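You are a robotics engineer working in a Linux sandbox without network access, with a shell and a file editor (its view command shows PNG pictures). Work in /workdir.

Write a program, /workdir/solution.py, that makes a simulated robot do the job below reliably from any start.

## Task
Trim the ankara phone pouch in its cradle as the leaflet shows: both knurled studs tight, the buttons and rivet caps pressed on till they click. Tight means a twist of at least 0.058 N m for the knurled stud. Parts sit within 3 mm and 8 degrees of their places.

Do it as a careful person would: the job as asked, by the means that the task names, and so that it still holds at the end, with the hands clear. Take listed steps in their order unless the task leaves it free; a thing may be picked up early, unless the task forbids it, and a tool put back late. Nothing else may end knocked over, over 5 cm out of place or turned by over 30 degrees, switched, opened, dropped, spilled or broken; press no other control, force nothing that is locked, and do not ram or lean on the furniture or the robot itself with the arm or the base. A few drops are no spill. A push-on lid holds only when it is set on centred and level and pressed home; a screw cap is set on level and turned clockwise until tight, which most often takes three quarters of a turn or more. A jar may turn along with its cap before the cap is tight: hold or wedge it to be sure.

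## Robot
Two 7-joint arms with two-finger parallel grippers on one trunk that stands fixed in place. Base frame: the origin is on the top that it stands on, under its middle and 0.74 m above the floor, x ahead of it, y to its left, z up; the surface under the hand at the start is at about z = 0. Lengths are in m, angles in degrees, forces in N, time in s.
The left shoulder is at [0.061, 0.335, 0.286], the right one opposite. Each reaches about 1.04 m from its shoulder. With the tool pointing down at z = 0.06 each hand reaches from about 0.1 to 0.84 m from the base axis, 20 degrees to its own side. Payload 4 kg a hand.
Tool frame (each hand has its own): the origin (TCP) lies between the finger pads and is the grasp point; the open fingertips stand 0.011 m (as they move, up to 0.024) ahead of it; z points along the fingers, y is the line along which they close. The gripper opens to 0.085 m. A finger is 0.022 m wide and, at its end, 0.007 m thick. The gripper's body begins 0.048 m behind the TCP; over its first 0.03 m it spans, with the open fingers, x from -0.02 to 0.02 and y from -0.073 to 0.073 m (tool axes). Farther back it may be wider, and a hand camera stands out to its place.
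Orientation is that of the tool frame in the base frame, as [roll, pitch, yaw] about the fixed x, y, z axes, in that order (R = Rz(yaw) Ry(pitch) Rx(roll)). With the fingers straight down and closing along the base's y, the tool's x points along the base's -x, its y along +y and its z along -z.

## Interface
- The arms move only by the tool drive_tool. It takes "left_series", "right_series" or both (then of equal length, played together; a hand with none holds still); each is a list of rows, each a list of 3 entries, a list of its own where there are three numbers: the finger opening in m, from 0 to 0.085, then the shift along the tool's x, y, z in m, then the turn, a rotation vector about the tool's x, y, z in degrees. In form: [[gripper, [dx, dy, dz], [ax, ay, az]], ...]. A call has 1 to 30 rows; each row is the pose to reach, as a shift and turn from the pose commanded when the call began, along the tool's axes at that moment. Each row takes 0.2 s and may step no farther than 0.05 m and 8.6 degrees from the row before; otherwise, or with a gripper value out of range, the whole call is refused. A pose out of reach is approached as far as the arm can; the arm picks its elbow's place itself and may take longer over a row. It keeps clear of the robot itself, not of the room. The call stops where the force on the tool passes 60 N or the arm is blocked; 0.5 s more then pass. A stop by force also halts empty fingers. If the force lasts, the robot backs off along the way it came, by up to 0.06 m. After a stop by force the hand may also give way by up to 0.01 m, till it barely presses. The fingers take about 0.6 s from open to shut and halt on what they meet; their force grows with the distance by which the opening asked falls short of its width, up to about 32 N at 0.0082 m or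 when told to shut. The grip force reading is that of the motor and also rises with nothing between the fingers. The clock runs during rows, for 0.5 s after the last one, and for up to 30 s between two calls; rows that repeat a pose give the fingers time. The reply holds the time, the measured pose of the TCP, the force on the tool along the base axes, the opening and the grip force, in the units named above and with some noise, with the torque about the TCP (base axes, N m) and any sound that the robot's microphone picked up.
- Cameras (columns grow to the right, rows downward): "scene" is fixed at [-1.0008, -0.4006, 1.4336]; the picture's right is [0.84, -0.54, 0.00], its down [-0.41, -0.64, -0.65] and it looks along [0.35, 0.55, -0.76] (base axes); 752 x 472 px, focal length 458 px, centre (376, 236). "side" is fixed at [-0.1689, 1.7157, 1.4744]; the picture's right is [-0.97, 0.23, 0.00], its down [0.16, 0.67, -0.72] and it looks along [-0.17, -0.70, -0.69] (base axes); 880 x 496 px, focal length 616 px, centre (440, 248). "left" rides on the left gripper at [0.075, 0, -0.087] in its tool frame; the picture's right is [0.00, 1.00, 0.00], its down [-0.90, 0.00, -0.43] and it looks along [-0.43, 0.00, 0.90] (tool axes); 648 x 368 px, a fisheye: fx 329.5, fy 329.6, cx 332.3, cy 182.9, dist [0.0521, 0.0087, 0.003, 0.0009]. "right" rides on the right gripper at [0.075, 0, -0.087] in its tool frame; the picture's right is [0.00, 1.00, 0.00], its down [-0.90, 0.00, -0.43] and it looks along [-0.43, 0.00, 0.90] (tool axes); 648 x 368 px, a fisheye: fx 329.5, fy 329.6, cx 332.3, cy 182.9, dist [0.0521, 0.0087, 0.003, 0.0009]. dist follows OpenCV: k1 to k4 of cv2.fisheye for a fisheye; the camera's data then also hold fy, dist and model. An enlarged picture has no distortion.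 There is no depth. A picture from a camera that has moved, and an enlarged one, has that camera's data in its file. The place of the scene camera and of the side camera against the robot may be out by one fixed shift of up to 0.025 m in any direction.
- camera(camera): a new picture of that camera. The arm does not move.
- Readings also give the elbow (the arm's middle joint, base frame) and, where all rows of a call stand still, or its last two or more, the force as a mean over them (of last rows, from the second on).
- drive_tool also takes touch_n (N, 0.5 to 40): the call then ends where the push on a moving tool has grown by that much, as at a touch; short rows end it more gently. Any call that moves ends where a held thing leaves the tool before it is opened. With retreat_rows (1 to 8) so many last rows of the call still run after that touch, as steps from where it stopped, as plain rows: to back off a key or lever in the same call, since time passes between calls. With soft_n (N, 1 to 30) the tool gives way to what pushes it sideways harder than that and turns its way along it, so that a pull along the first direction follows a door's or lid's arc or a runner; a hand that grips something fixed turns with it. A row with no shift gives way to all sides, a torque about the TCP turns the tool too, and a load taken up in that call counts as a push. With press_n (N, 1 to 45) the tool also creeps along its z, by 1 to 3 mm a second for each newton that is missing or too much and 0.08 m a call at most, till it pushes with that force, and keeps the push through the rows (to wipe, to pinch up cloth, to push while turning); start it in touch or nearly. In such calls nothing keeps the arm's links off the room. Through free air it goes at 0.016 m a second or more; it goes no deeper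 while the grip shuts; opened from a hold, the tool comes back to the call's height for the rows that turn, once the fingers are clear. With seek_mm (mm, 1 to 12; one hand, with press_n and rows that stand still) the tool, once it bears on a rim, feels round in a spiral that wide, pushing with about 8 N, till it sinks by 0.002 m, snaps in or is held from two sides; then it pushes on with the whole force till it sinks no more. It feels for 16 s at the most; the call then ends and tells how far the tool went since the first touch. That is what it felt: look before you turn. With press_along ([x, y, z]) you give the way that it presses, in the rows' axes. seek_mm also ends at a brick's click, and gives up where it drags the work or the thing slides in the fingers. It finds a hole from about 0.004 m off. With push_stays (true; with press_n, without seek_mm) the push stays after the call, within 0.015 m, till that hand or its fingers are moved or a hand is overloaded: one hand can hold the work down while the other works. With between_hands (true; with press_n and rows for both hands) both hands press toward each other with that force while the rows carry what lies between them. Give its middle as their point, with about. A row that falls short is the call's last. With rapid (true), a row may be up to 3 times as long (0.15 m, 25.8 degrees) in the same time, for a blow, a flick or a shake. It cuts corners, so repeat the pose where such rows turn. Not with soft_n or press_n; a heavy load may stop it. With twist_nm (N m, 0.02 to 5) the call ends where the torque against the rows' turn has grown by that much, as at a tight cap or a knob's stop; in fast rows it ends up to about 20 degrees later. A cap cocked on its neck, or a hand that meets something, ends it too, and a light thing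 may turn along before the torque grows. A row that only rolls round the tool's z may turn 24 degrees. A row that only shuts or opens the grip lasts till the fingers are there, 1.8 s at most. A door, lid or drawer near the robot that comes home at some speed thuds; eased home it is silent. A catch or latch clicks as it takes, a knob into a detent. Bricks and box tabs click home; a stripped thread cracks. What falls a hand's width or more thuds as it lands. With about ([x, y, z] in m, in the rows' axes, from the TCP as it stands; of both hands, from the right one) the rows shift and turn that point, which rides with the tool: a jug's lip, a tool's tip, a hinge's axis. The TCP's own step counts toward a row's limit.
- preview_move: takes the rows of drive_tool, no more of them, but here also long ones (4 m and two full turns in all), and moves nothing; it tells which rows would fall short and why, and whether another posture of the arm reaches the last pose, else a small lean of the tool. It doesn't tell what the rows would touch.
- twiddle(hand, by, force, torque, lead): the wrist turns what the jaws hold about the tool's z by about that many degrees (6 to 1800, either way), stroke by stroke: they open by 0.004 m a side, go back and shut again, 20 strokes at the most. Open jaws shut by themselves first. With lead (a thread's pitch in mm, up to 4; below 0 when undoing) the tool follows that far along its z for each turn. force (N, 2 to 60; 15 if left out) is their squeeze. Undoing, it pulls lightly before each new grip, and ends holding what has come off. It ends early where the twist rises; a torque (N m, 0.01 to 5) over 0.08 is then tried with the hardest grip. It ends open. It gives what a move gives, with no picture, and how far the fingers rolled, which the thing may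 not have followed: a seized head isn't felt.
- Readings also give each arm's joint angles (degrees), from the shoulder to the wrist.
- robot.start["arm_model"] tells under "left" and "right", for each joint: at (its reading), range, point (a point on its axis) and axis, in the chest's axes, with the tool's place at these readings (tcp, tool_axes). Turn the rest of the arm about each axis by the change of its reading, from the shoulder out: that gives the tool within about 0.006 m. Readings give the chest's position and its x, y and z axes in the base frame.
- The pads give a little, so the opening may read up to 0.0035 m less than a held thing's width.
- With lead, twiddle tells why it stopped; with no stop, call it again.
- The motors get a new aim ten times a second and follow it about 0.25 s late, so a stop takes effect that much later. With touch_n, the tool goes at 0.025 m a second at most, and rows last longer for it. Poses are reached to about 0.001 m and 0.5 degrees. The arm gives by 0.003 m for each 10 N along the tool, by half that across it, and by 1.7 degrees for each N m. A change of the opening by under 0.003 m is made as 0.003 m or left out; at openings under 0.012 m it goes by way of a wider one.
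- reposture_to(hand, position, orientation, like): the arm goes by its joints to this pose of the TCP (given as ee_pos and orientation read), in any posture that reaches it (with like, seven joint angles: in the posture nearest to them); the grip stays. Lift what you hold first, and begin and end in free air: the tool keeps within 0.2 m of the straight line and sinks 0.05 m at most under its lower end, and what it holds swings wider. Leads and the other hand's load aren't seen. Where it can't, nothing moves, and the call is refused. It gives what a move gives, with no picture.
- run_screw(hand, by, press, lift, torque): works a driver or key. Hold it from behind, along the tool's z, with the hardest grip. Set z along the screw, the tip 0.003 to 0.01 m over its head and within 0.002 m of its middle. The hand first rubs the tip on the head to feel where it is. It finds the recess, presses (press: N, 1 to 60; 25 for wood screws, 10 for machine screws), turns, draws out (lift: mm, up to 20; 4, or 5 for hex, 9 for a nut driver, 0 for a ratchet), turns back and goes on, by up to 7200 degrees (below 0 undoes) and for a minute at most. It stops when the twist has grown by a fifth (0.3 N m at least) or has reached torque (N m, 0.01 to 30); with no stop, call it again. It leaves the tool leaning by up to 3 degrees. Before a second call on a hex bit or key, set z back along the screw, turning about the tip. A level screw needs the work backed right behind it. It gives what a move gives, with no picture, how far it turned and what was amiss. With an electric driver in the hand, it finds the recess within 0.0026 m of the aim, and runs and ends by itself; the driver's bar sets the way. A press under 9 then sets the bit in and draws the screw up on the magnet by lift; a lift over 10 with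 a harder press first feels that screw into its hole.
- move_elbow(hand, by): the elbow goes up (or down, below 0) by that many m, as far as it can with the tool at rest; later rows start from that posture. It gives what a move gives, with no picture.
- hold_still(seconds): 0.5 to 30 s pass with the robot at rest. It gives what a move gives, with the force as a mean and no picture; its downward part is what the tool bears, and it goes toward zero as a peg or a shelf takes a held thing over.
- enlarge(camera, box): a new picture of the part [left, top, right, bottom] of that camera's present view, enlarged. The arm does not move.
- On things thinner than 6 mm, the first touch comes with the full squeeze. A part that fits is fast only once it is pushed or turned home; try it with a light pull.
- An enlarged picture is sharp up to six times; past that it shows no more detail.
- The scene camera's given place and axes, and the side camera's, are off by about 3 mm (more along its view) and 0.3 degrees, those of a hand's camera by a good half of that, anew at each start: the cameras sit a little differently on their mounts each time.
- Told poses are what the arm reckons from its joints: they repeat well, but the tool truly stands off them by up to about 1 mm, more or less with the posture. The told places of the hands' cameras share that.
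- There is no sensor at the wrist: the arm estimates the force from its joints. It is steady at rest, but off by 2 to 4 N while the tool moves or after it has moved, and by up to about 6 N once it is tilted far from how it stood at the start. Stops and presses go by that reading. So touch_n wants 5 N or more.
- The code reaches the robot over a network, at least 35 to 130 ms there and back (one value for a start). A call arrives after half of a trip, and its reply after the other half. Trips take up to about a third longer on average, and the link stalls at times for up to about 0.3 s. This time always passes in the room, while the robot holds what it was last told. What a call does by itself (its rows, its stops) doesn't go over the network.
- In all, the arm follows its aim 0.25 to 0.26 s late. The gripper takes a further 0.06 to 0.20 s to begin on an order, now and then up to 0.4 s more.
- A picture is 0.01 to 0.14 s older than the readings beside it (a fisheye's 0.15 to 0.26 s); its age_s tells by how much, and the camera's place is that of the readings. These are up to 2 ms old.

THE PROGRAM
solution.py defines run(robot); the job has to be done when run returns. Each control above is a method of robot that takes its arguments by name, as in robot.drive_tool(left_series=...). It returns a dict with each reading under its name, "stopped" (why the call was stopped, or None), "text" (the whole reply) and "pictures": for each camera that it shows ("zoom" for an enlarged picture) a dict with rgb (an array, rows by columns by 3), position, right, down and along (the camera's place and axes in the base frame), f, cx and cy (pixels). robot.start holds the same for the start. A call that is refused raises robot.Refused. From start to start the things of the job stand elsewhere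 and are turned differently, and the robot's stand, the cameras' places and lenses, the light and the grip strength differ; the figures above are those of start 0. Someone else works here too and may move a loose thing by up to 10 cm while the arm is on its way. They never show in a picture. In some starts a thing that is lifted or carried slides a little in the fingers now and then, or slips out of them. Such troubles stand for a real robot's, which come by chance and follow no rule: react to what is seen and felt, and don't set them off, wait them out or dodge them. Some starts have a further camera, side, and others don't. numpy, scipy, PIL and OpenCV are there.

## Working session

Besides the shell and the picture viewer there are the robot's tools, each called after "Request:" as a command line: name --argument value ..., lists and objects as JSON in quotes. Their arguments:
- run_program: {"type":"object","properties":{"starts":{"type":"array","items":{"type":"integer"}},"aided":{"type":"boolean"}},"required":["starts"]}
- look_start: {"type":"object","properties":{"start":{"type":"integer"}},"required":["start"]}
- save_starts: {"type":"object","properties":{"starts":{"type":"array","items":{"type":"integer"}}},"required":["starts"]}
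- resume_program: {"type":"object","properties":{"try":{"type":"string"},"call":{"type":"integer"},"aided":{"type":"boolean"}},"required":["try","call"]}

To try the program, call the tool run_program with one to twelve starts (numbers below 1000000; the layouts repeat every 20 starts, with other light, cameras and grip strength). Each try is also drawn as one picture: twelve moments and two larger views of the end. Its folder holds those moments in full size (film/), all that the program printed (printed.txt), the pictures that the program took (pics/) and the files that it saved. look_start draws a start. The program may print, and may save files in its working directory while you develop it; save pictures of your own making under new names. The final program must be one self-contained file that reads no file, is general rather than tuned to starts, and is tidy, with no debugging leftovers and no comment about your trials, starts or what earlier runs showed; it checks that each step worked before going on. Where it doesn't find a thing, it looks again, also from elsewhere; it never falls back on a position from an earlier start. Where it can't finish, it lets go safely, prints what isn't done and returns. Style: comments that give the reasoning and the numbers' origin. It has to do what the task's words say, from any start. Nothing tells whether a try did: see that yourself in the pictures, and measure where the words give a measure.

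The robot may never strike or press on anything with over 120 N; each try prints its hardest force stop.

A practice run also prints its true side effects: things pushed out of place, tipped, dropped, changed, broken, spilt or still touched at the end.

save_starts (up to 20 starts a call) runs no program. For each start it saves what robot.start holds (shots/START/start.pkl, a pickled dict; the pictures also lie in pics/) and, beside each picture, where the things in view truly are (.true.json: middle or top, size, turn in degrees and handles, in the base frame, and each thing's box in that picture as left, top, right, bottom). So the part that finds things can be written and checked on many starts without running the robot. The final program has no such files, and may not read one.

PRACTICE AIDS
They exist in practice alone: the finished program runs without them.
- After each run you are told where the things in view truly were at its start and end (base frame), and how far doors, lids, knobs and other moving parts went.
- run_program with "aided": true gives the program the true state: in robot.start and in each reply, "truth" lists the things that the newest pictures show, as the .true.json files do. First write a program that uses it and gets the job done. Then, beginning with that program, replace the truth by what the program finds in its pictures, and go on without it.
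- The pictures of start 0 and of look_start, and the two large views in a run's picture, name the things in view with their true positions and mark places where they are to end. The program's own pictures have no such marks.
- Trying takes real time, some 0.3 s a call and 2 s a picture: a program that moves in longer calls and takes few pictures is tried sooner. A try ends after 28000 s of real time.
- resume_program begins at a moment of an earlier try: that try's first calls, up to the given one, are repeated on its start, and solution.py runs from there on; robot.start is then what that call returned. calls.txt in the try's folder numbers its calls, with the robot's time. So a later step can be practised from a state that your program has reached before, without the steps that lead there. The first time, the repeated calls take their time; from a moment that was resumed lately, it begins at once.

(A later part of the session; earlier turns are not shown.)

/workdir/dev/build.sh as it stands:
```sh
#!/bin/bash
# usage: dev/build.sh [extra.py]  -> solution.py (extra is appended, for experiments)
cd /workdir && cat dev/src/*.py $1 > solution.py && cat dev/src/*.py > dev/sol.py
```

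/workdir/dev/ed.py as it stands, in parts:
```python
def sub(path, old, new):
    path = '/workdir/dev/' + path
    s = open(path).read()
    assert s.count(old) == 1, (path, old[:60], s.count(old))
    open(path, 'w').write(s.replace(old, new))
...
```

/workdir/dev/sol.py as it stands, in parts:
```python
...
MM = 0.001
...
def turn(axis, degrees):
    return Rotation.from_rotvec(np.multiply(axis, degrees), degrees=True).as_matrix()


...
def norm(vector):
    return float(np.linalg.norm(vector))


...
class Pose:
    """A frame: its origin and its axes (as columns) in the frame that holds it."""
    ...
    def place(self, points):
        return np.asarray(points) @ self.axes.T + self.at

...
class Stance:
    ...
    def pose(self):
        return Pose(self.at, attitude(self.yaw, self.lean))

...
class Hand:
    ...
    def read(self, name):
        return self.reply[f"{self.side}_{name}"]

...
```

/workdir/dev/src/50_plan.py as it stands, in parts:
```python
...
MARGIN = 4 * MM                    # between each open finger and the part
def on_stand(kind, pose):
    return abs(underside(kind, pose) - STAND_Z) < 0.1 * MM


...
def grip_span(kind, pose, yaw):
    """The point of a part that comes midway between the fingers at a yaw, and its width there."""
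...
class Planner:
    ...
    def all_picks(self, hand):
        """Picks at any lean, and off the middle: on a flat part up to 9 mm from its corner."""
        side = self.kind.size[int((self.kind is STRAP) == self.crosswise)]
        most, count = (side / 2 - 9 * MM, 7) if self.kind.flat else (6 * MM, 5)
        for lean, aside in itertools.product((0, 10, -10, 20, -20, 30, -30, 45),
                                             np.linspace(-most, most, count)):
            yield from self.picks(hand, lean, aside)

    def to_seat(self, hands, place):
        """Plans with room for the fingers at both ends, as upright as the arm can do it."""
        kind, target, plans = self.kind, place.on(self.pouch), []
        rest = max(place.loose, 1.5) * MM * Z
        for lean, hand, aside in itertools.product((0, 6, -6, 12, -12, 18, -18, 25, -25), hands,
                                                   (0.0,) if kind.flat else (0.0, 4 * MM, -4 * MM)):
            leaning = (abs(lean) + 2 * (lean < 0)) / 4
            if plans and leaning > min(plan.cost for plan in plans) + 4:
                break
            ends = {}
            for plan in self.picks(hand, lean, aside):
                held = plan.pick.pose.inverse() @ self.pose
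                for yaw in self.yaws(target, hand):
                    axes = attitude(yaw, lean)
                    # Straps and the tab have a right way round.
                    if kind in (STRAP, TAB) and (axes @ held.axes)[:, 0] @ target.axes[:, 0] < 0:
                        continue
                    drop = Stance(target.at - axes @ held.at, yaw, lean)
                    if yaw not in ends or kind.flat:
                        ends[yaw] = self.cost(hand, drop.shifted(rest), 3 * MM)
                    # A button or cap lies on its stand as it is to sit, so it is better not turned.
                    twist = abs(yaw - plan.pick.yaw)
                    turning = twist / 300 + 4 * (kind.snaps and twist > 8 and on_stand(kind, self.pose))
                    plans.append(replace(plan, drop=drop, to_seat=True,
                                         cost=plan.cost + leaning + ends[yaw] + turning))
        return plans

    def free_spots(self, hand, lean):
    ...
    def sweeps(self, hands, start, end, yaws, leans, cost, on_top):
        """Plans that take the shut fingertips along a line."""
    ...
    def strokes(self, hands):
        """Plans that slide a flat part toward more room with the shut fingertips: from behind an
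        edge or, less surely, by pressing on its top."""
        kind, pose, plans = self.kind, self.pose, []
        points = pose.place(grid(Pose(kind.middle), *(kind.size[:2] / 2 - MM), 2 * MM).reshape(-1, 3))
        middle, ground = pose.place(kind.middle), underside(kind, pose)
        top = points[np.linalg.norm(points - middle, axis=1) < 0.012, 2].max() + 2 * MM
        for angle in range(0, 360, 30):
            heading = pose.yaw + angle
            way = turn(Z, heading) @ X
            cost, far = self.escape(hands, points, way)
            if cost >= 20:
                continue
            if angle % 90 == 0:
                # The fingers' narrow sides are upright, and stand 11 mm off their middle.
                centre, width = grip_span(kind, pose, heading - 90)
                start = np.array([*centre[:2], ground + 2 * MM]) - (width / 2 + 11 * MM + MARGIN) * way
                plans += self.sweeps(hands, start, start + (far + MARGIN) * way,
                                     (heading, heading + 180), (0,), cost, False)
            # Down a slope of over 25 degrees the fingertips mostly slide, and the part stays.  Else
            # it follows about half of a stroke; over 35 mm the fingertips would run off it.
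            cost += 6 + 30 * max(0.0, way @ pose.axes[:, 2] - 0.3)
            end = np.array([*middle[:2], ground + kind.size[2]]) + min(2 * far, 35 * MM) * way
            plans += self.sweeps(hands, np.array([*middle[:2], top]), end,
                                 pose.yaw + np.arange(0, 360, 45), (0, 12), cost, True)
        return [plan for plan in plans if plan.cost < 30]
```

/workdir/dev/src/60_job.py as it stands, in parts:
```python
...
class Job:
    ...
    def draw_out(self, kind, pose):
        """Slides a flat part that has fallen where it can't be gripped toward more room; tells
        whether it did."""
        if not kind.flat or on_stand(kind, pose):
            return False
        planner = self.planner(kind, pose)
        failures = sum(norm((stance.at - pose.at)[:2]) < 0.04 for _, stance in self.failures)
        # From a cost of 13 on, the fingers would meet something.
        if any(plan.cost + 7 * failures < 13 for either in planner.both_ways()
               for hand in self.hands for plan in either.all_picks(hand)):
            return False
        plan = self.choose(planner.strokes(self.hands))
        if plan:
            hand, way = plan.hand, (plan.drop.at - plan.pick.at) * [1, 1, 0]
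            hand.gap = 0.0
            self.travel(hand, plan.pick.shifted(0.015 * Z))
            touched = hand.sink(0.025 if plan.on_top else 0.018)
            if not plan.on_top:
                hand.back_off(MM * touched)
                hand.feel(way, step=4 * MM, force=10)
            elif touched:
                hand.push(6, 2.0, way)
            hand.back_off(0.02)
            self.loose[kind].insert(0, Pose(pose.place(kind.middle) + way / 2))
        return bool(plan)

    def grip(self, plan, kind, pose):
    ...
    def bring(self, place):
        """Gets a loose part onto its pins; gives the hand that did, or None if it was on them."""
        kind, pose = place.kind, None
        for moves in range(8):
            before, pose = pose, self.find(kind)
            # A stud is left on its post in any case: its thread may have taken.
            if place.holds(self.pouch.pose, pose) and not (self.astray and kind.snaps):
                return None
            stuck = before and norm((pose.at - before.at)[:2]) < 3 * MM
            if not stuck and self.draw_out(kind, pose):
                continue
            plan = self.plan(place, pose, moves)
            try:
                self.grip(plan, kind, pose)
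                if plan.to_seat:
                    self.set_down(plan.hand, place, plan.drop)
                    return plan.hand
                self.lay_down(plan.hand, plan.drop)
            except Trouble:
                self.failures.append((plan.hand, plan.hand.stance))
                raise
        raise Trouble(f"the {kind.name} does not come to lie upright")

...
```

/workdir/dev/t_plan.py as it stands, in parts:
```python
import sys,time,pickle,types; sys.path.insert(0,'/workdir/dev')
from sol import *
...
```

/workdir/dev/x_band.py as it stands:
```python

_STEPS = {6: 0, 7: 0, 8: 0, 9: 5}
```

```bash
cd /workdir && sed -i 's/hand.feel(way, step=4 \* MM, force=10)/hand.feel(way, step=2.5 * MM, force=10)/' dev/src/60_job.py && cp -r dev/src dev/src_v12 && bash dev/build.sh "dev/trace.py dev/x_drops.py dev/x_band.py" && python3 -c "import sys; sys.path.insert(0,'/workdir'); import solution" && cat dev/x_flat.py && cat dev/fail.sh && grep -n "def \|_wrap\|for name" dev/trace.py | head -30
```

```text
_STEPS = {0: 2, 1: 2, 4: 3, 9: 3}
#!/bin/bash
# the last injected drop of a run, briefly
f=/workdir/runs/$1/trace.txt
n=$(grep -an INJECT $f | tail -1 | cut -d: -f1)
tail -n +$n $f | grep -a "INJECT\|measure\|choose \|draw_out.*True\|refit\|Mishap\|RESULT\|hold \|lower\|lay_down" | grep -av "injected" | sed 's/\[V,V\] //g; s/ mount [^]]*\]//; s/ cpu[0-9.]*//; s/\[60, [0-9]*, 9\] y90.0 t0//; s/  */ /g' | cut -c1-${3:-175} | head -${2:-14}
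6:def _fmt(v):
20:def _log(s):
23:def _mv(s, *g, **k):
27:def _wrap(f, name, extra=None, enter=False):
28:    def g(*a, **k):
39:def _truth(a, r):
45:    if hasattr(Job, _n): setattr(Job, _n, _wrap(getattr(Job, _n), _n, None, True))
47:    if hasattr(Job, _n): setattr(Job, _n, _wrap(getattr(Job, _n), _n, _truth if _n != "choose" else None))
48:Job.lower = _wrap(Job.lower, "lower", lambda a, r: _truth(a, r))
49:Hand.unwind = _wrap(Hand.unwind, "unwind", lambda a, r: str(a[0].read("joint angles")))
50:Hand.check_hold = _wrap(Hand.check_hold, "hold", lambda a, r: " at %s mount %s" % (_fmt((a[0].tool @ a[0].load.held).at), _fmt(a[0].mount.at)) + " gap %.1f F %.0f W %s held %s" % (a[0].read("finger_gap") * 1000, a[0].read("grasp_force"), a[0].read("wrist_force"), _fmt(a[0].load.held.place(a[0].load.kind.middle))))
53:def _eap2(*a, **k):
56:def _locate(s, v, *a):
60:def _wpr(s, v):
64:def fit_outline(v, k, p, *free):
67:def _log(s):
69:measure = _wrap(measure, "measure", _truth); solve_mount = _wrap(solve_mount, "solve_mount")
72:def _keep(f):
73:    def g(s, *a):
78:def _calib(s, h):
84:def _st(s, goal, offset=np.zeros(3), **k):
86:    def move(*a, **kk): mv(*a, **kk); es.append(goal - s.tool.place(offset))
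93:    def __init__(s, r): s._r, s.start, s.Refused = r, r.start, r.Refused
94:    def __getattr__(s, name):
95:        def call(**k):
109:def _sv(s, *a):
115:def _sb2(s, h, p):
120:def print(*a): _log("PRINT " + " ".join(map(str, a))); _print(" ".join(map(str, a))[:70])
121:def run(robot):
```

Request:
run_program --starts '[23,26,29,22]' --aided true

```text
start 23: the program ran to its end; ended at 896 s after 598 calls; force stops 0; side effects: none; picture: runs/028_start23/film.png
truly, at the start (base frame, m): dotted pocket band middle [0.377, 0.34, 0.019], turned -90.0 degrees; yellow closing tab middle [0.287, -0.041, 0.019], turned -90.0 degrees; strap loop middle [0.362, -0.024, 0.019], turned -90.0 degrees; strap loop middle [0.362, -0.119, 0.019], turned -90.0 degrees; knurled stud middle [0.227, 0.093, 0.015], turned 78.0 degrees; knurled stud middle [0.47, -0.208, 0.006], turned -110.0 degrees; rivet cap middle [0.407, 0.415, 0.021], turned -90.0 degrees; rivet cap middle [0.352, 0.415, 0.021], turned -90.0 degrees; large button middle [0.287, -0.115, 0.023], turned -90.0 degrees; green covered button middle [0.272, 0.36, 0.022], turned -90.0 degrees; orange covered button middle [0.272, 0.415, 0.022], turned -90.0 degrees; white covered button middle [0.272, 0.305, 0.022], turned -90.0 degrees; stiffened phone pouch middle [0.302, 0.15, 0.025], turned -90.0 degrees; pouch work board middle [0.342, 0.15, 0.01], turned -90.0 degrees; pouch leaflet middle [0.602, 0.142, 0.133], turned -94.0 degrees; folded green pouch middle [0.26, 0.75, 0.009], turned -86.0 degrees
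truly, at the end (base frame, m): dotted pocket band middle [0.33, 0.259, 0.021], turned -91.0 degrees; yellow closing tab middle [0.287, -0.041, 0.019], turned -90.0 degrees; strap loop middle [0.362, -0.024, 0.019], turned -90.0 degrees; strap loop middle [0.362, -0.119, 0.019], turned -90.0 degrees; knurled stud middle [0.227, 0.093, 0.015], turned 78.0 degrees; knurled stud middle [0.47, -0.208, 0.006], turned -110.0 degrees; rivet cap middle [0.407, 0.415, 0.021], turned -90.0 degrees; rivet cap middle [0.352, 0.415, 0.021], turned -90.0 degrees; large button middle [0.287, -0.115, 0.023], turned -90.0 degrees; green covered button middle [0.272, 0.158, 0.032], turned -91.0 degrees; orange covered button middle [0.303, 0.158, 0.032], turned -91.0 degrees; white covered button middle [0.334, 0.158, 0.032], turned -122.0 degrees; folded green pouch middle [0.26, 0.75, 0.009], turned -86.0 degrees; folded orange pouch middle [0.16, 0.715, 0.009], turned -96.0 degrees; coiled strap middle [0.06, 0.731, 0.009], turned 90.0 degrees; pink mailer right lid wing middle [0.283, 0.943, 0.002], turned to 0.0 degrees (shut 90.0, open 0.0)
truly, parts that move: pink mailer right lid wing turns from 90 (shut) to 0 (open) degrees: 0 at the start, 0 to 0 on the way, 0 at the end
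failed pocket0

start 26: the program ran to its end; ended at 921 s after 643 calls; force stops 0; side effects: none; picture: runs/028_start26/film.png
truly, at the start (base frame, m): dotted pocket band middle [0.377, 0.34, 0.019], turned -90.0 degrees; yellow closing tab middle [0.287, -0.041, 0.019], turned -90.0 degrees; strap loop middle [0.362, -0.024, 0.019], turned -90.0 degrees; strap loop middle [0.362, -0.119, 0.019], turned -90.0 degrees; knurled stud middle [0.412, 0.039, 0.015], turned 61.0 degrees; knurled stud middle [0.579, -0.099, 0.006], turned -29.0 degrees; rivet cap middle [0.407, 0.415, 0.021], turned -90.0 degrees; rivet cap middle [0.352, 0.415, 0.021], turned -90.0 degrees; large button middle [0.287, -0.115, 0.023], turned -90.0 degrees; green covered button middle [0.272, 0.36, 0.022], turned -90.0 degrees; orange covered button middle [0.272, 0.415, 0.022], turned -90.0 degrees; white covered button middle [0.272, 0.305, 0.022], turned -90.0 degrees; stiffened phone pouch middle [0.302, 0.15, 0.025], turned -90.0 degrees; pouch work board middle [0.342, 0.15, 0.01], turned -90.0 degrees; pouch leaflet middle [0.624, 0.192, 0.133], turned -92.0 degrees; folded green pouch middle [0.26, 0.75, 0.009], turned -86.0 degrees
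truly, at the end (base frame, m): dotted pocket band middle [0.303, 0.208, 0.029], turned -90.0 degrees; yellow closing tab middle [0.287, -0.041, 0.019], turned -90.0 degrees; strap loop middle [0.362, -0.024, 0.019], turned -90.0 degrees; strap loop middle [0.362, -0.119, 0.019], turned -90.0 degrees; knurled stud middle [0.412, 0.039, 0.015], turned 61.0 degrees; knurled stud middle [0.579, -0.099, 0.006], turned -29.0 degrees; rivet cap middle [0.407, 0.415, 0.021], turned -90.0 degrees; rivet cap middle [0.352, 0.415, 0.021], turned -90.0 degrees; large button middle [0.287, -0.115, 0.023], turned -90.0 degrees; green covered button middle [0.272, 0.159, 0.032], turned -90.0 degrees; orange covered button middle [0.303, 0.159, 0.032], turned -90.0 degrees; white covered button middle [0.334, 0.159, 0.032], turned -90.0 degrees; folded green pouch middle [0.26, 0.75, 0.009], turned -86.0 degrees; folded orange pouch middle [0.16, 0.715, 0.009], turned -96.0 degrees; coiled strap middle [0.06, 0.731, 0.009], turned 90.0 degrees; pink mailer right lid wing middle [0.283, 0.943, 0.002], turned to 0.0 degrees (shut 90.0, open 0.0)
truly, parts that move: pink mailer right lid wing turns from 90 (shut) to 0 (open) degrees: 0 at the start, 0 to 0 on the way, 0 at the end; pink mailer right inner wall turns from 90 (shut) to 0 (open) degrees: 0 at the start, 0 to 0 on the way, 0 at the end

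start 29: the program ran to its end; ended at 991 s after 713 calls; force stops 0; side effects: none; picture: runs/028_start29/film.png
truly, at the start (base frame, m): dotted pocket band middle [0.377, 0.44, 0.019], turned -90.0 degrees; yellow closing tab middle [0.287, 0.059, 0.019], turned -90.0 degrees; strap loop middle [0.362, 0.076, 0.019], turned -90.0 degrees; strap loop middle [0.362, -0.019, 0.019], turned -90.0 degrees; knurled stud middle [0.321, -0.12, 0.006], turned -83.0 degrees; knurled stud middle [0.234, -0.017, 0.015], turned 10.0 degrees; rivet cap middle [0.407, 0.515, 0.021], turned -90.0 degrees; rivet cap middle [0.352, 0.515, 0.021], turned -90.0 degrees; large button middle [0.287, -0.015, 0.023], turned -90.0 degrees; green covered button middle [0.272, 0.46, 0.022], turned -90.0 degrees; orange covered button middle [0.272, 0.515, 0.022], turned -90.0 degrees; white covered button middle [0.272, 0.405, 0.022], turned -90.0 degrees; pouch leaflet middle [0.605, 0.296, 0.133], turned -92.0 degrees; stiffened phone pouch middle [0.302, 0.25, 0.025], turned -90.0 degrees; pouch work board middle [0.342, 0.25, 0.01], turned -90.0 degrees
truly, at the end (base frame, m): dotted pocket band middle [0.303, 0.308, 0.029], turned -90.0 degrees; yellow closing tab middle [0.287, 0.059, 0.019], turned -90.0 degrees; strap loop middle [0.362, 0.076, 0.019], turned -90.0 degrees; strap loop middle [0.362, -0.019, 0.019], turned -90.0 degrees; knurled stud middle [0.321, -0.12, 0.006], turned -83.0 degrees; knurled stud middle [0.234, -0.017, 0.015], turned 10.0 degrees; rivet cap middle [0.407, 0.515, 0.021], turned -90.0 degrees; rivet cap middle [0.352, 0.515, 0.021], turned -90.0 degrees; large button middle [0.287, -0.015, 0.023], turned -90.0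 degrees; green covered button middle [0.272, 0.259, 0.032], turned -90.0 degrees; orange covered button middle [0.303, 0.259, 0.032], turned -90.0 degrees; white covered button middle [0.334, 0.259, 0.032], turned -91.0 degrees; folded green pouch middle [0.26, 0.85, 0.009], turned -86.0 degrees; folded orange pouch middle [0.16, 0.815, 0.009], turned -96.0 degrees

start 22: the program ran to its end; ended at 1230 s after 881 calls; force stops 0; side effects: none; picture: runs/028_start22/film.png
truly, at the start (base frame, m): dotted pocket band middle [0.377, 0.34, 0.019], turned -90.0 degrees; yellow closing tab middle [0.287, -0.041, 0.019], turned -90.0 degrees; strap loop middle [0.362, -0.024, 0.019], turned -90.0 degrees; strap loop middle [0.362, -0.119, 0.019], turned -90.0 degrees; knurled stud middle [0.449, -0.135, 0.015], turned -169.0 degrees; knurled stud middle [0.418, -0.16, 0.015], turned -165.0 degrees; rivet cap middle [0.407, 0.415, 0.021], turned -90.0 degrees; rivet cap middle [0.352, 0.415, 0.021], turned -90.0 degrees; large button middle [0.287, -0.115, 0.023], turned -90.0 degrees; green covered button middle [0.272, 0.36, 0.022], turned -90.0 degrees; orange covered button middle [0.272, 0.415, 0.022], turned -90.0 degrees; white covered button middle [0.272, 0.305, 0.022], turned -90.0 degrees; stiffened phone pouch middle [0.302, 0.15, 0.025], turned -90.0 degrees; pouch work board middle [0.342, 0.15, 0.01], turned -90.0 degrees; pouch leaflet middle [0.61, 0.159, 0.133], turned -89.0 degrees; folded green pouch middle [0.26, 0.75, 0.009], turned -86.0 degrees
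truly, at the end (base frame, m): dotted pocket band middle [0.303, 0.208, 0.029], turned -90.0 degrees; yellow closing tab middle [0.287, -0.041, 0.019], turned -90.0 degrees; strap loop middle [0.362, -0.024, 0.019], turned -90.0 degrees; strap loop middle [0.362, -0.119, 0.019], turned -90.0 degrees; knurled stud middle [0.449, -0.135, 0.015], turned -169.0 degrees; knurled stud middle [0.418, -0.16, 0.015], turned -165.0 degrees; rivet cap middle [0.407, 0.415, 0.021], turned -90.0 degrees; rivet cap middle [0.352, 0.415, 0.021], turned -90.0 degrees; large button middle [0.287, -0.115, 0.023], turned -90.0 degrees; green covered button middle [0.272, 0.159, 0.032], turned -90.0 degrees; orange covered button middle [0.303, 0.159, 0.032], turned -90.0 degrees; white covered button middle [0.334, 0.159, 0.032], turned -90.0 degrees; folded green pouch middle [0.26, 0.75, 0.009], turned -86.0 degrees; folded orange pouch middle [0.16, 0.715, 0.009], turned -96.0 degrees; coiled strap middle [0.061, 0.731, 0.009], turned 90.0 degrees; pink mailer right lid wing middle [0.283, 0.943, 0.002], turned to 0.0 degrees (shut 90.0, open 0.0)
truly, parts that move: pink mailer right lid wing turns from 90 (shut) to 0 (open) degrees: 0 at the start, 0 to 0 on the way, 0 at the end
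```

```bash
cd /workdir; for s in 23 26 29 22; do echo "== $s"; grep -a "RESULT" runs/028_start$s/trace.txt | cut -c1-140; done; dev/fail.sh 028_start23 30 170
```

```text
== 23
 594   889 RESULT pocket0 FAILED attempts 6 time 616 from 201  TRUE [330, 259, 20] y-91.0 t24
== 26
 257   355 RESULT pocket0 again attempts 1 time 112 from 179
 344   481 RESULT pocket0 again attempts 1 time 126 from 257
 451   648 RESULT pocket0 again attempts 1 time 167 from 344
 559   815 RESULT pocket0 again attempts 1 time 167 from 451
 642   917 RESULT pocket0 ok attempts 1 time 102 from 559
== 29
 250   327 RESULT pocket0 again attempts 1 time 81 from 184
 312   404 RESULT pocket0 again attempts 1 time 77 from 250
 478   655 RESULT pocket0 again attempts 2 time 251 from 312
 612   841 RESULT pocket0 again attempts 2 time 186 from 478
 712   987 RESULT pocket0 ok attempts 1 time 146 from 612
== 22
 348   480 RESULT pocket0 again attempts 2 time 235 from 186
 425   591 RESULT pocket0 again attempts 1 time 111 from 348
 650   912 RESULT pocket0 again attempts 3 time 321 from 425
 712   989 RESULT pocket0 again attempts 1 time 78 from 650
 880  1226 RESULT pocket0 ok attempts 2 time 237 from 712
 201 274 INJECT pocket at S(322.4,244.9,90.0 y-180 l0)
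 247 328 measure pocket [302.7, 206.1, 29.4] -> None TRUE [329, 257, 21] y-90.0 t25
 252 334 measure pocket [328.8, 261.8, 21.0] -> P(330.3,257.6,18.2 y89.7 t23.3) TRUE [329, 257, 21] y-90.0 t25 q=0.19,0.09
 254 342 choose plans104 -> Plan(11.0 right S(330.3,258.4,51.6 y-135 l0) S(360.7,275.7,37.2 y-135 l0) a0 BENCH)
 259 355 draw_out pocket P(330.3,257.6,18.8 y89.7 t23.3) -> True TRUE [330, 257, 21] y-90.0 t25
 265 365 measure pocket [345.5, 267.0, 20.7] -> P(330.9,257.3,17.9 y89.6 t24.7) TRUE [330, 257, 21] y-90.0 t25 q=0.13,0.08
 266 365 choose plans231 -> Plan(70.4 left S(363.7,257.8,32.3 y-181 l0) S(416.1,149.9,69.7 y-185 l0) a36 BENCH)
 268 372 refit L pocket P(330.9,257.3,18.9 y89.6 t24.7) 0.0045 -> P(329.3,255.6,18.9 y89.8 t24.7) TRUE [330, 257, 21] y-90.0 t25 q=0.56
 272 377 PRINT Mishap: the fingers met something beside the pocket band
 318 436 measure pocket [302.6, 206.2, 29.4] -> None TRUE [330, 257, 21] y-90.0 t25
 323 441 measure pocket [329.2, 261.8, 21.0] -> P(328.2,257.2,19.7 y89.6 t26.1) TRUE [330, 257, 21] y-90.0 t25 q=0.17,0.10
 325 452 choose plans110 -> Plan(11.0 right S(328.2,258.1,53.0 y-135 l0) S(358.7,275.4,37.8 y-135 l0) a0 BENCH)
 330 465 draw_out pocket P(328.2,257.2,19.7 y89.6 t26.1) -> True TRUE [330, 256, 21] y-90.0 t25
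 336 478 measure pocket [343.4, 266.7, 21.5] -> P(328.4,257.3,18.7 y89.8 t26.8) TRUE [330, 256, 21] y-90.0 t25 q=0.14,0.09
 336 478 choose [] -> None
 336 478 PRINT Mishap: there is no room to grip the pocket band
 375 534 measure pocket [303.1, 206.3, 29.2] -> None TRUE [330, 256, 21] y-90.0 t25
 380 538 measure pocket [329.1, 261.7, 21.0] -> P(328.5,255.5,18.0 y90.3 t26.3) TRUE [330, 256, 21] y-90.0 t25 q=0.15,0.10
 382 546 choose plans110 -> Plan(11.0 right S(328.6,256.4,53.1 y-135 l0) S(358.8,274.0,37.2 y-135 l0) a0 BENCH)
 387 560 draw_out pocket P(328.5,255.5,19.8 y90.3 t26.3) -> True TRUE [330, 256, 21] y-91.0 t25
 393 570 measure pocket [343.7, 265.2, 21.5] -> P(328.9,255.1,18.4 y90.0 t26.5) TRUE [330, 256, 21] y-91.0 t25 q=0.21,0.13
 393 570 choose [] -> None
 393 570 PRINT Mishap: there is no room to grip the pocket band
 437 629 measure pocket [303.0, 206.3, 29.0] -> None TRUE [330, 256, 21] y-91.0 t25
 442 634 measure pocket [328.9, 261.8, 21.0] -> P(328.8,257.0,18.6 y89.8 t26.6) TRUE [330, 256, 21] y-91.0 t25 q=0.14,0.11
 444 644 choose plans109 -> Plan(11.0 right S(328.8,257.9,52.9 y-135 l0) S(359.2,275.3,37.2 y-135 l0) a0 BENCH)
 449 658 draw_out pocket P(328.8,257.0,19.5 y89.8 t26.6) -> True TRUE [331, 256, 21] y-91.0 t25
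 455 670 measure pocket [344.0, 266.6, 21.3] -> P(329.0,256.5,18.3 y89.4 t27.1) TRUE [331, 256, 21] y-91.0 t25 q=0.11,0.08
 455 670 choose [] -> None
 455 670 PRINT Mishap: there is no room to grip the pocket band
```

```bash
cd /workdir && cat > /tmp/e3.py <<'EOF'
import sys; sys.path.insert(0,'/workdir/dev')
from ed import sub
sub('src/50_plan.py','''            if angle % 90 == 0:
                # The fingers' narrow sides are upright, and stand 11 mm off their middle.
                centre, width = grip_span(kind, pose, heading - 90)
                start = np.array([*centre[:2], ground + 2 * MM]) - (width / 2 + 11 * MM + MARGIN) * way
                plans += self.sweeps(hands, start, start + (far + MARGIN) * way,
                                     (heading, heading + 180), (0,), cost, False)
''','''            # The fingers shove with their narrow sides, which are upright and 11 mm off their middle.
            centre, length = grip_span(kind, pose, heading - 90)
            behind = np.array([*centre[:2], ground + 2 * MM]) - (length / 2 + 11 * MM + MARGIN) * way
            for share in (0, 0.15, -0.15, 0.3, -0.3) if angle % 90 == 0 else ():
                start = behind + share * grip_span(kind, pose, heading)[1] * np.cross(Z, way)
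                plans += self.sweeps(hands, start, start + (far + MARGIN) * way,
                                     (heading, heading + 180), (0,), cost + 12 * abs(share), False)
''')
sub('src/50_plan.py','''            # Down a slope of over 25 degrees the fingertips mostly slide, and the part stays.  Else
            # it follows about half of a stroke; over 35 mm the fingertips would run off it.
            cost += 6 + 30 * max(0.0, way @ pose.axes[:, 2] - 0.3)
''','''            # Down a slope the fingertips mostly slide, and the part stays.  Else it follows about
            # half of a stroke; over 35 mm the fingertips would run off it.
            cost += 10 + 20 * max(0.0, way @ pose.axes[:, 2])
''')
sub('src/50_plan.py','plan.cost < 30]','plan.cost < 35]')
sub('src/60_job.py','''        """Slides a flat part that has fallen where it can't be gripped toward more room; tells
        whether it did."""
        if not kind.flat or on_stand(kind, pose):
            return False''','''        """Slides a flat part that has fallen where it can't be gripped toward more room; gives
        the stroke, if it made one."""
        if not kind.flat or on_stand(kind, pose):
            return None''')
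sub('src/60_job.py','''either.all_picks(hand)):
            return False''','''either.all_picks(hand)):
            return None''')
sub('src/60_job.py','        return bool(plan)\n','        return plan\n')
sub('src/60_job.py','''        kind, pose = place.kind, None
''','''        kind, pose, stroke = place.kind, None, None
''')
sub('src/60_job.py','''            stuck = before and norm((pose.at - before.at)[:2]) < 3 * MM
            if not stuck and self.draw_out(kind, pose):
                continue
''','''            if stroke and norm((pose.at - before.at)[:2]) < 3 * MM:
                self.failures.append((stroke.hand, stroke.pick))
                stroke = None
            else:
                stroke = self.draw_out(kind, pose)
            if stroke:
                continue
''')
EOF
python3 /tmp/e3.py && bash dev/build.sh && python3 - <<'EOF'
s=open('/workdir/dev/t_plan2.py').read()
s=s.replace('cases=[','cases=[("band23",3,0,0,9,Pose(np.array([.3303,.2576,.0188]),turn(X,-23.3)@turn(Z,90))),("band23b",3,0,0,9,Pose(np.array([.3285,.2555,.0188]),turn(X,-26.3)@turn(Z,90))),')
open('/workdir/dev/t_plan2.py','w').write(s)
EOF
python3 dev/t_plan2.py | grep -v "^     "; python3 dev/t_plan.py | grep -v "^     "; sed -n 6,19p dev/trace.py
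```

```text
band23 z18.8 pick 34.2 stroke top0 8.8 (270,265,36 y-180 l0) (344,265,36 y-180 l0) 2.0s 
band23b z19.1 pick 40.0 stroke top0 10.6 (268,269,35 y-180 l0) (342,269,35 y-180 l0) 2.0s 
band26 z16.3 pick 8.4 stroke top0 7.7 (274,264,35 y-180 l0) (348,264,35 y-180 l0) 1.9s 
band29 z16.1 pick 7.2 stroke top1 15.0 (333,369,47 y-180 l0) (368,369,38 y-180 l0) 1.1s 
band mid block z16.3 pick 40.0 stroke top0 14.2 (244,264,35 y-180 l0) (318,264,35 y-180 l0) 1.5s 
band on pins z32.0 pick 5.4 stroke top0 9.1 (358,170,52 y-90 l0) (358,224,52 y-90 l0) 2.8s 
band by pouch z9.0 pick 40.0 stroke top0 7.0 (390,130,35 y-90 l0) (390,204,35 y-90 l0) 3.1s 
band on stand edge z13.7 pick 7.2 stroke top0 4.0 (432,300,35 y-180 l0) (388,300,35 y-180 l0) 2.5s 
strap on stand pick 13.0 stroke top0 8.6 (383,44,35 y-90 l0) (383,98,35 y-90 l0) 2.6s 
strap flat beside stand pick 13.0 stroke top0 6.0 (382,139,35 y-90 l0) (382,75,35 y-90 l0) 2.4s 
strap between pick 13.0 stroke top0 8.8 (371,139,35 y-80 l0) (381,86,35 y-80 l0) 1.7s 
tab on block pick 0.0 stroke top0 4.0 (385,235,34 y-90 l0) (385,191,34 y-90 l0) 3.9s 
band on pouch edge pick 0.0 stroke None 0.7s 
band by pouch pick 40.0 stroke top0 8.8 (383,130,35 y-90 l0) (383,204,35 y-90 l0) 2.1s 
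band dead zone pick 1.9 stroke top0 3.3 (348,346,35 y-180 l0) (334,346,35 y-180 l0) 1.3s 
band on pins pick 2.4 stroke top1 19.8 (331,179,60 y-135 l0) (366,179,52 y-135 l0) 0.8s 
strap ring on pouch pick 32.6 stroke top1 13.0 (364,171,54 y-171 l0) (392,150,37 y-171 l0) 2.1s 
tab on pouch edge pick 29.1 stroke top1 19.7 (352,140,61 y-194 l0) (376,165,44 y-194 l0) 2.0s 
strap by post pick 16.2 stroke top0 4.0 (350,42,53 y-90 l0) (350,86,53 y-90 l0) 2.3s 
strap by post2 pick 2.0 stroke top0 2.5 (350,123,53 y-90 l0) (350,109,53 y-90 l0) 2.3s 
def _fmt(v):
    if isinstance(v, Pose):
        return "P(%.1f,%.1f,%.1f y%.1f t%.1f)" % (*(v.at * 1000), v.yaw, math.degrees(math.acos(np.clip(v.axes[2, 2], -1, 1))))
    if isinstance(v, Stance): return "S(%.1f,%.1f,%.1f y%.0f l%.0f)" % (*(v.at * 1000), v.yaw, v.lean)
    if isinstance(v, Plan): return "Plan(%.1f %s %s %s a%.0f%s)" % (v.cost, v.hand.side, _fmt(v.pick), _fmt(v.drop), v.aside * 1000, "" if v.to_seat else " BENCH")
    if isinstance(v, Hand): return v.side[0].upper()
    if isinstance(v, Kind): return v.name.split()[0]
    if isinstance(v, Place): return v.kind.name.split()[0] + str(v.seat[1])
    if isinstance(v, View): return "V"
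    if isinstance(v, np.ndarray): return str(np.round(v * 1000, 1).tolist()) if v.size < 7 else "A"
    if isinstance(v, (float, np.floating)): return "%.4g" % v
    if isinstance(v, (list, tuple)): return "plans%d" % len(v) if v and isinstance(v[0], Plan) else "[" + ",".join(_fmt(x) for x in v[:4]) + "]"
    if isinstance(v, Job) or callable(v): return ""
    return str(v)[:40]
```

```bash
cd /workdir && rm -rf dev/src_v12 && cp -r dev/src dev/src_v12 && sed -i 's/"" if v.to_seat else " BENCH")/"" if v.to_seat else " TOP" if v.on_top else " BENCH")/' dev/trace.py && bash dev/build.sh "dev/trace.py dev/x_drops.py dev/x_band.py" && python3 -c "import sys; sys.path.insert(0,'/workdir'); import solution"
```

```text
(no output)
```

Request:
run_program --starts '[23,32,38]' --aided true

```text
start 23: the program ran to its end; ended at 860 s after 613 calls; force stops 0; side effects: none; picture: runs/029_start23/film.png
truly, at the start (base frame, m): dotted pocket band middle [0.377, 0.34, 0.019], turned -90.0 degrees; yellow closing tab middle [0.287, -0.041, 0.019], turned -90.0 degrees; strap loop middle [0.362, -0.024, 0.019], turned -90.0 degrees; strap loop middle [0.362, -0.119, 0.019], turned -90.0 degrees; knurled stud middle [0.227, 0.093, 0.015], turned 78.0 degrees; knurled stud middle [0.47, -0.208, 0.006], turned -110.0 degrees; rivet cap middle [0.407, 0.415, 0.021], turned -90.0 degrees; rivet cap middle [0.352, 0.415, 0.021], turned -90.0 degrees; large button middle [0.287, -0.115, 0.023], turned -90.0 degrees; green covered button middle [0.272, 0.36, 0.022], turned -90.0 degrees; orange covered button middle [0.272, 0.415, 0.022], turned -90.0 degrees; white covered button middle [0.272, 0.305, 0.022], turned -90.0 degrees; stiffened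 phone pouch middle [0.302, 0.15, 0.025], turned -90.0 degrees; pouch work board middle [0.342, 0.15, 0.01], turned -90.0 degrees; pouch leaflet middle [0.602, 0.142, 0.133], turned -94.0 degrees; folded green pouch middle [0.26, 0.75, 0.009], turned -86.0 degrees
truly, at the end (base frame, m): dotted pocket band middle [0.302, 0.207, 0.029], turned -90.0 degrees; yellow closing tab middle [0.287, -0.041, 0.019], turned -90.0 degrees; strap loop middle [0.362, -0.024, 0.019], turned -90.0 degrees; strap loop middle [0.362, -0.119, 0.019], turned -90.0 degrees; knurled stud middle [0.227, 0.093, 0.015], turned 78.0 degrees; knurled stud middle [0.47, -0.208, 0.006], turned -110.0 degrees; rivet cap middle [0.407, 0.415, 0.021], turned -90.0 degrees; rivet cap middle [0.352, 0.415, 0.021], turned -90.0 degrees; large button middle [0.287, -0.115, 0.023], turned -90.0 degrees; green covered button middle [0.272, 0.158, 0.032], turned -90.0 degrees; orange covered button middle [0.303, 0.158, 0.032], turned -91.0 degrees; white covered button middle [0.334, 0.158, 0.032], turned -132.0 degrees; folded green pouch middle [0.26, 0.75, 0.009], turned -86.0 degrees; folded orange pouch middle [0.16, 0.715, 0.009], turned -96.0 degrees; coiled strap middle [0.06, 0.731, 0.009], turned 90.0 degrees; pink mailer right lid wing middle [0.283, 0.943, 0.002], turned to 0.0 degrees (shut 90.0, open 0.0)
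truly, parts that move: pink mailer right lid wing turns from 90 (shut) to 0 (open) degrees: 0 at the start, 0 to 0 on the way, 0 at the end

start 32: the program ran to its end; ended at 807 s after 571 calls; force stops 0; side effects: none; picture: runs/029_start32/film.png
truly, at the start (base frame, m): dotted pocket band middle [0.377, 0.34, 0.019], turned -90.0 degrees; yellow closing tab middle [0.287, -0.041, 0.019], turned -90.0 degrees; strap loop middle [0.362, -0.024, 0.019], turned -90.0 degrees; strap loop middle [0.362, -0.119, 0.019], turned -90.0 degrees; knurled stud middle [0.491, 0.213, 0.006], turned -5.0 degrees; knurled stud middle [0.164, -0.097, 0.006], turned -80.0 degrees; rivet cap middle [0.407, 0.415, 0.021], turned -90.0 degrees; rivet cap middle [0.352, 0.415, 0.021], turned -90.0 degrees; large button middle [0.287, -0.115, 0.023], turned -90.0 degrees; green covered button middle [0.272, 0.36, 0.022], turned -90.0 degrees; orange covered button middle [0.272, 0.415, 0.022], turned -90.0 degrees; white covered button middle [0.272, 0.305, 0.022], turned -90.0 degrees; stiffened phone pouch middle [0.302, 0.15, 0.025], turned -90.0 degrees; pouch work board middle [0.342, 0.15, 0.01], turned -90.0 degrees; pouch leaflet middle [0.615, 0.16, 0.133], turned -91.0 degrees; folded green pouch middle [0.26, 0.75, 0.009], turned -86.0 degrees
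truly, at the end (base frame, m): dotted pocket band middle [0.303, 0.208, 0.029], turned -90.0 degrees; yellow closing tab middle [0.287, -0.041, 0.019], turned -90.0 degrees; strap loop middle [0.362, -0.024, 0.019], turned -90.0 degrees; strap loop middle [0.362, -0.119, 0.019], turned -90.0 degrees; knurled stud middle [0.491, 0.213, 0.006], turned -5.0 degrees; knurled stud middle [0.164, -0.097, 0.006], turned -80.0 degrees; rivet cap middle [0.407, 0.415, 0.021], turned -90.0 degrees; rivet cap middle [0.352, 0.415, 0.021], turned -90.0 degrees; large button middle [0.287, -0.115, 0.023], turned -90.0 degrees; green covered button middle [0.272, 0.159, 0.032], turned -90.0 degrees; orange covered button middle [0.303, 0.159, 0.032], turned -91.0 degrees; white covered button middle [0.334, 0.159, 0.032], turned -90.0 degrees; folded green pouch middle [0.26, 0.75, 0.009], turned -86.0 degrees; folded orange pouch middle [0.16, 0.715, 0.009], turned -96.0 degrees; coiled strap middle [0.061, 0.731, 0.009], turned 90.0 degrees; pink mailer right lid wing middle [0.283, 0.943, 0.002], turned to 0.0 degrees (shut 90.0, open 0.0)
truly, parts that move: pink mailer right lid wing turns from 90 (shut) to 0 (open) degrees: 0 at the start, 0 to 0 on the way, 0 at the end

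start 38: the program ran to its end; ended at 1092 s after 723 calls; force stops 0; side effects: none; picture: runs/029_start38/film.png
truly, at the start (base frame, m): dotted pocket band middle [0.377, 0.34, 0.019], turned -90.0 degrees; yellow closing tab middle [0.287, -0.041, 0.019], turned -90.0 degrees; strap loop middle [0.362, -0.024, 0.019], turned -90.0 degrees; strap loop middle [0.362, -0.119, 0.019], turned -90.0 degrees; knurled stud middle [0.217, -0.006, 0.015], turned -33.0 degrees; knurled stud middle [0.109, -0.002, 0.006], turned 44.0 degrees; rivet cap middle [0.407, 0.415, 0.021], turned -90.0 degrees; rivet cap middle [0.352, 0.415, 0.021], turned -90.0 degrees; large button middle [0.287, -0.115, 0.023], turned -90.0 degrees; green covered button middle [0.272, 0.36, 0.022], turned -90.0 degrees; orange covered button middle [0.272, 0.415, 0.022], turned -90.0 degrees; white covered button middle [0.272, 0.305, 0.022], turned -90.0 degrees; stiffened phone pouch middle [0.302, 0.15, 0.025], turned -90.0 degrees; pouch work board middle [0.342, 0.15, 0.01], turned -90.0 degrees; pouch leaflet middle [0.613, 0.078, 0.133], turned -87.0 degrees; folded green pouch middle [0.26, 0.75, 0.009], turned -86.0 degrees
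truly, at the end (base frame, m): dotted pocket band middle [0.303, 0.209, 0.029], turned -90.0 degrees; yellow closing tab middle [0.287, -0.041, 0.019], turned -90.0 degrees; strap loop middle [0.362, -0.024, 0.019], turned -90.0 degrees; strap loop middle [0.362, -0.119, 0.019], turned -90.0 degrees; knurled stud middle [0.217, -0.006, 0.015], turned -33.0 degrees; knurled stud middle [0.109, -0.002, 0.006], turned 44.0 degrees; rivet cap middle [0.407, 0.415, 0.021], turned -90.0 degrees; rivet cap middle [0.352, 0.415, 0.021], turned -90.0 degrees; large button middle [0.287, -0.115, 0.023], turned -90.0 degrees; green covered button middle [0.273, 0.159, 0.032], turned -89.0 degrees; orange covered button middle [0.304, 0.159, 0.032], turned -91.0 degrees; white covered button middle [0.335, 0.159, 0.032], turned -90.0 degrees; folded green pouch middle [0.26, 0.75, 0.009], turned -86.0 degrees; folded orange pouch middle [0.16, 0.715, 0.009], turned -96.0 degrees; coiled strap middle [0.06, 0.731, 0.009], turned 90.0 degrees; pink mailer right lid wing middle [0.283, 0.943, 0.002], turned to 0.0 degrees (shut 90.0, open 0.0)
truly, parts that move: pink mailer right lid wing turns from 90 (shut) to 0 (open) degrees: 0 at the start, 0 to 0 on the way, 0 at the end
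```

```bash
cd /workdir && for s in 23 32 38; do grep -a "RESULT" runs/029_start$s/trace.txt | cut -c1-80 | tr '\n' ';'; echo; grep -a "choose.*TOP\|draw_out.*Plan" runs/029_start$s/trace.txt | cut -c1-230; done; grep -a "white" runs/029_start23/trace.txt | grep -a "measure\|choose\|refit\|hold\|lower\|sits\|feel\|PRINT" | sed 's/\[V,V\] //g; s/ mount [^]]*\]//; s/ cpu[0-9.]*//; s/  */ /g' | cut -c1-190 | head -20; grep -a "choose" runs/029_start23/trace.txt | head -3 | cut -c1-200
```

```text
 266   346 RESULT pocket0 again attempts 1 time 79 from 201; 348   471 RESULT pocket0 again attempts 1 time 124 from 266; 434   600 RESULT pocket0 again attempts 1 time 129 from 348; 529   751 RESULT pocket0 again attempts 1 time 151 from 434; 612   856 RESULT pocket0 ok attempts 1 time 105 from 529;
 255   346 RESULT pocket0 again attempts 1 time 117 from 174; 350   498 RESULT pocket0 again attempts 1 time 153 from 255; 427   613 RESULT pocket0 again attempts 1 time 115 from 350; 490   698 RESULT pocket0 again attempts 1 time 84 from 427; 570   803 RESULT pocket0 ok attempts 1 time 105 from 490;
 284   405 RESULT pocket0 again attempts 1 time 156 from 187; 365   530 RESULT pocket0 again attempts 1 time 124 from 284; 504   750 RESULT pocket0 again attempts 2 time 220 from 365; 618   942 RESULT pocket0 again attempts 1 time 192 from 504; 722  1088 RESULT pocket0 ok attempts 1 time 146 from 618;
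 245   336  draw_out  pocket P(323.9,252.3,21.2 y90.8 t29.2) -> Plan(18.0 right S(263.7,265.4,36.1 y-179 l0) S(327.7,266.2,36.1 y-179 l0) a0 BENCH)  TRUE [384, 261, 20] y-92.0 t23 cpu2.4
 552   811   choose  plans20 -> Plan(21.2 left S(320.7,195.6,62.1 y-181 l0) S(355.7,195.3,52.4 y-181 l0) a0 TOP)
 557   830  draw_out  pocket P(320.7,196.2,30.5 y89.4 t16.2) -> Plan(21.2 left S(320.7,195.6,62.1 y-181 l0) S(355.7,195.3,52.4 y-181 l0) a0 TOP)  TRUE [324, 195, 35] y-89.0 t15 cpu1.5
 61 84 measure white [270.0, 304.0, 21.0] -> P(271.8,307.0,17.1 y-47.6 t15.6) TRUE [272, 305, 22] y-90.0 t0 q=0.77,0.55
 65 96 refit R white P(271.8,307.0,17.1 y-47.6 t15.6) 0.0045 -> P(271.6,304.3,17.1 y-47.6 t15.6) TRUE [272, 305, 22] y-90.0 t0 q=0.77
 80 123 measure white [414.8, 150.2, 17.6] -> P(414.5,152.1,9.0 y0.0 t0.0) TRUE [415, 151, 14] y-132.0 t0 q=0.66,0.64
 83 130 refit L white P(414.5,152.1,9.0 y0.0 t0.0) 0.0045 -> P(414.5,152.0,9.0 y0.0 t0.0) TRUE [415, 151, 14] y-132.0 t0 q=0.93
 90 136 refit L white P(414.4,152.1,9.0 y-0.0 t0.0) 0.0025 -> P(414.1,153.4,9.0 y-0.0 t0.0) TRUE [414, 152, 14] y-132.0 t0 q=0.78
 94 141 refit L white P(332.1,158.4,37.6 y-0.0 t0.0) 0.0025 -> P(331.7,158.5,37.6 y-0.0 t0.0) TRUE [332, 158, 43] y-132.0 t0 q=0.83
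 99 146 lower L white31 [332.9, 159.3, 26.9] -> True TRUE [333, 159, 33] y-132.0 t0
 105 150 sits L white31 -> True TRUE [333, 159, 33] y-132.0 t0 q=0.95
 109 157 feel_top L white31 -> 1.073 TRUE [334, 159, 33] y-132.0 t0
  63    91  choose  plans630 -> Plan(13.4 right S(271.5,305.7,41.2 y-103 l0) S(418.3,153.1,72.0 y-145 l-15) a0 BENCH)
  81   123  choose  plans11400 -> Plan(0.0 left S(414.5,152.1,34.5 y-165 l0) S(332.3,158.7,52.5 y-165 l0) a0)
 118   166  choose  plans2420 -> Plan(2.0 left S(273.5,415.7,41.2 y-165 l-6) S(304.3,159.8,51.2 y-165 l-6) a0)
```

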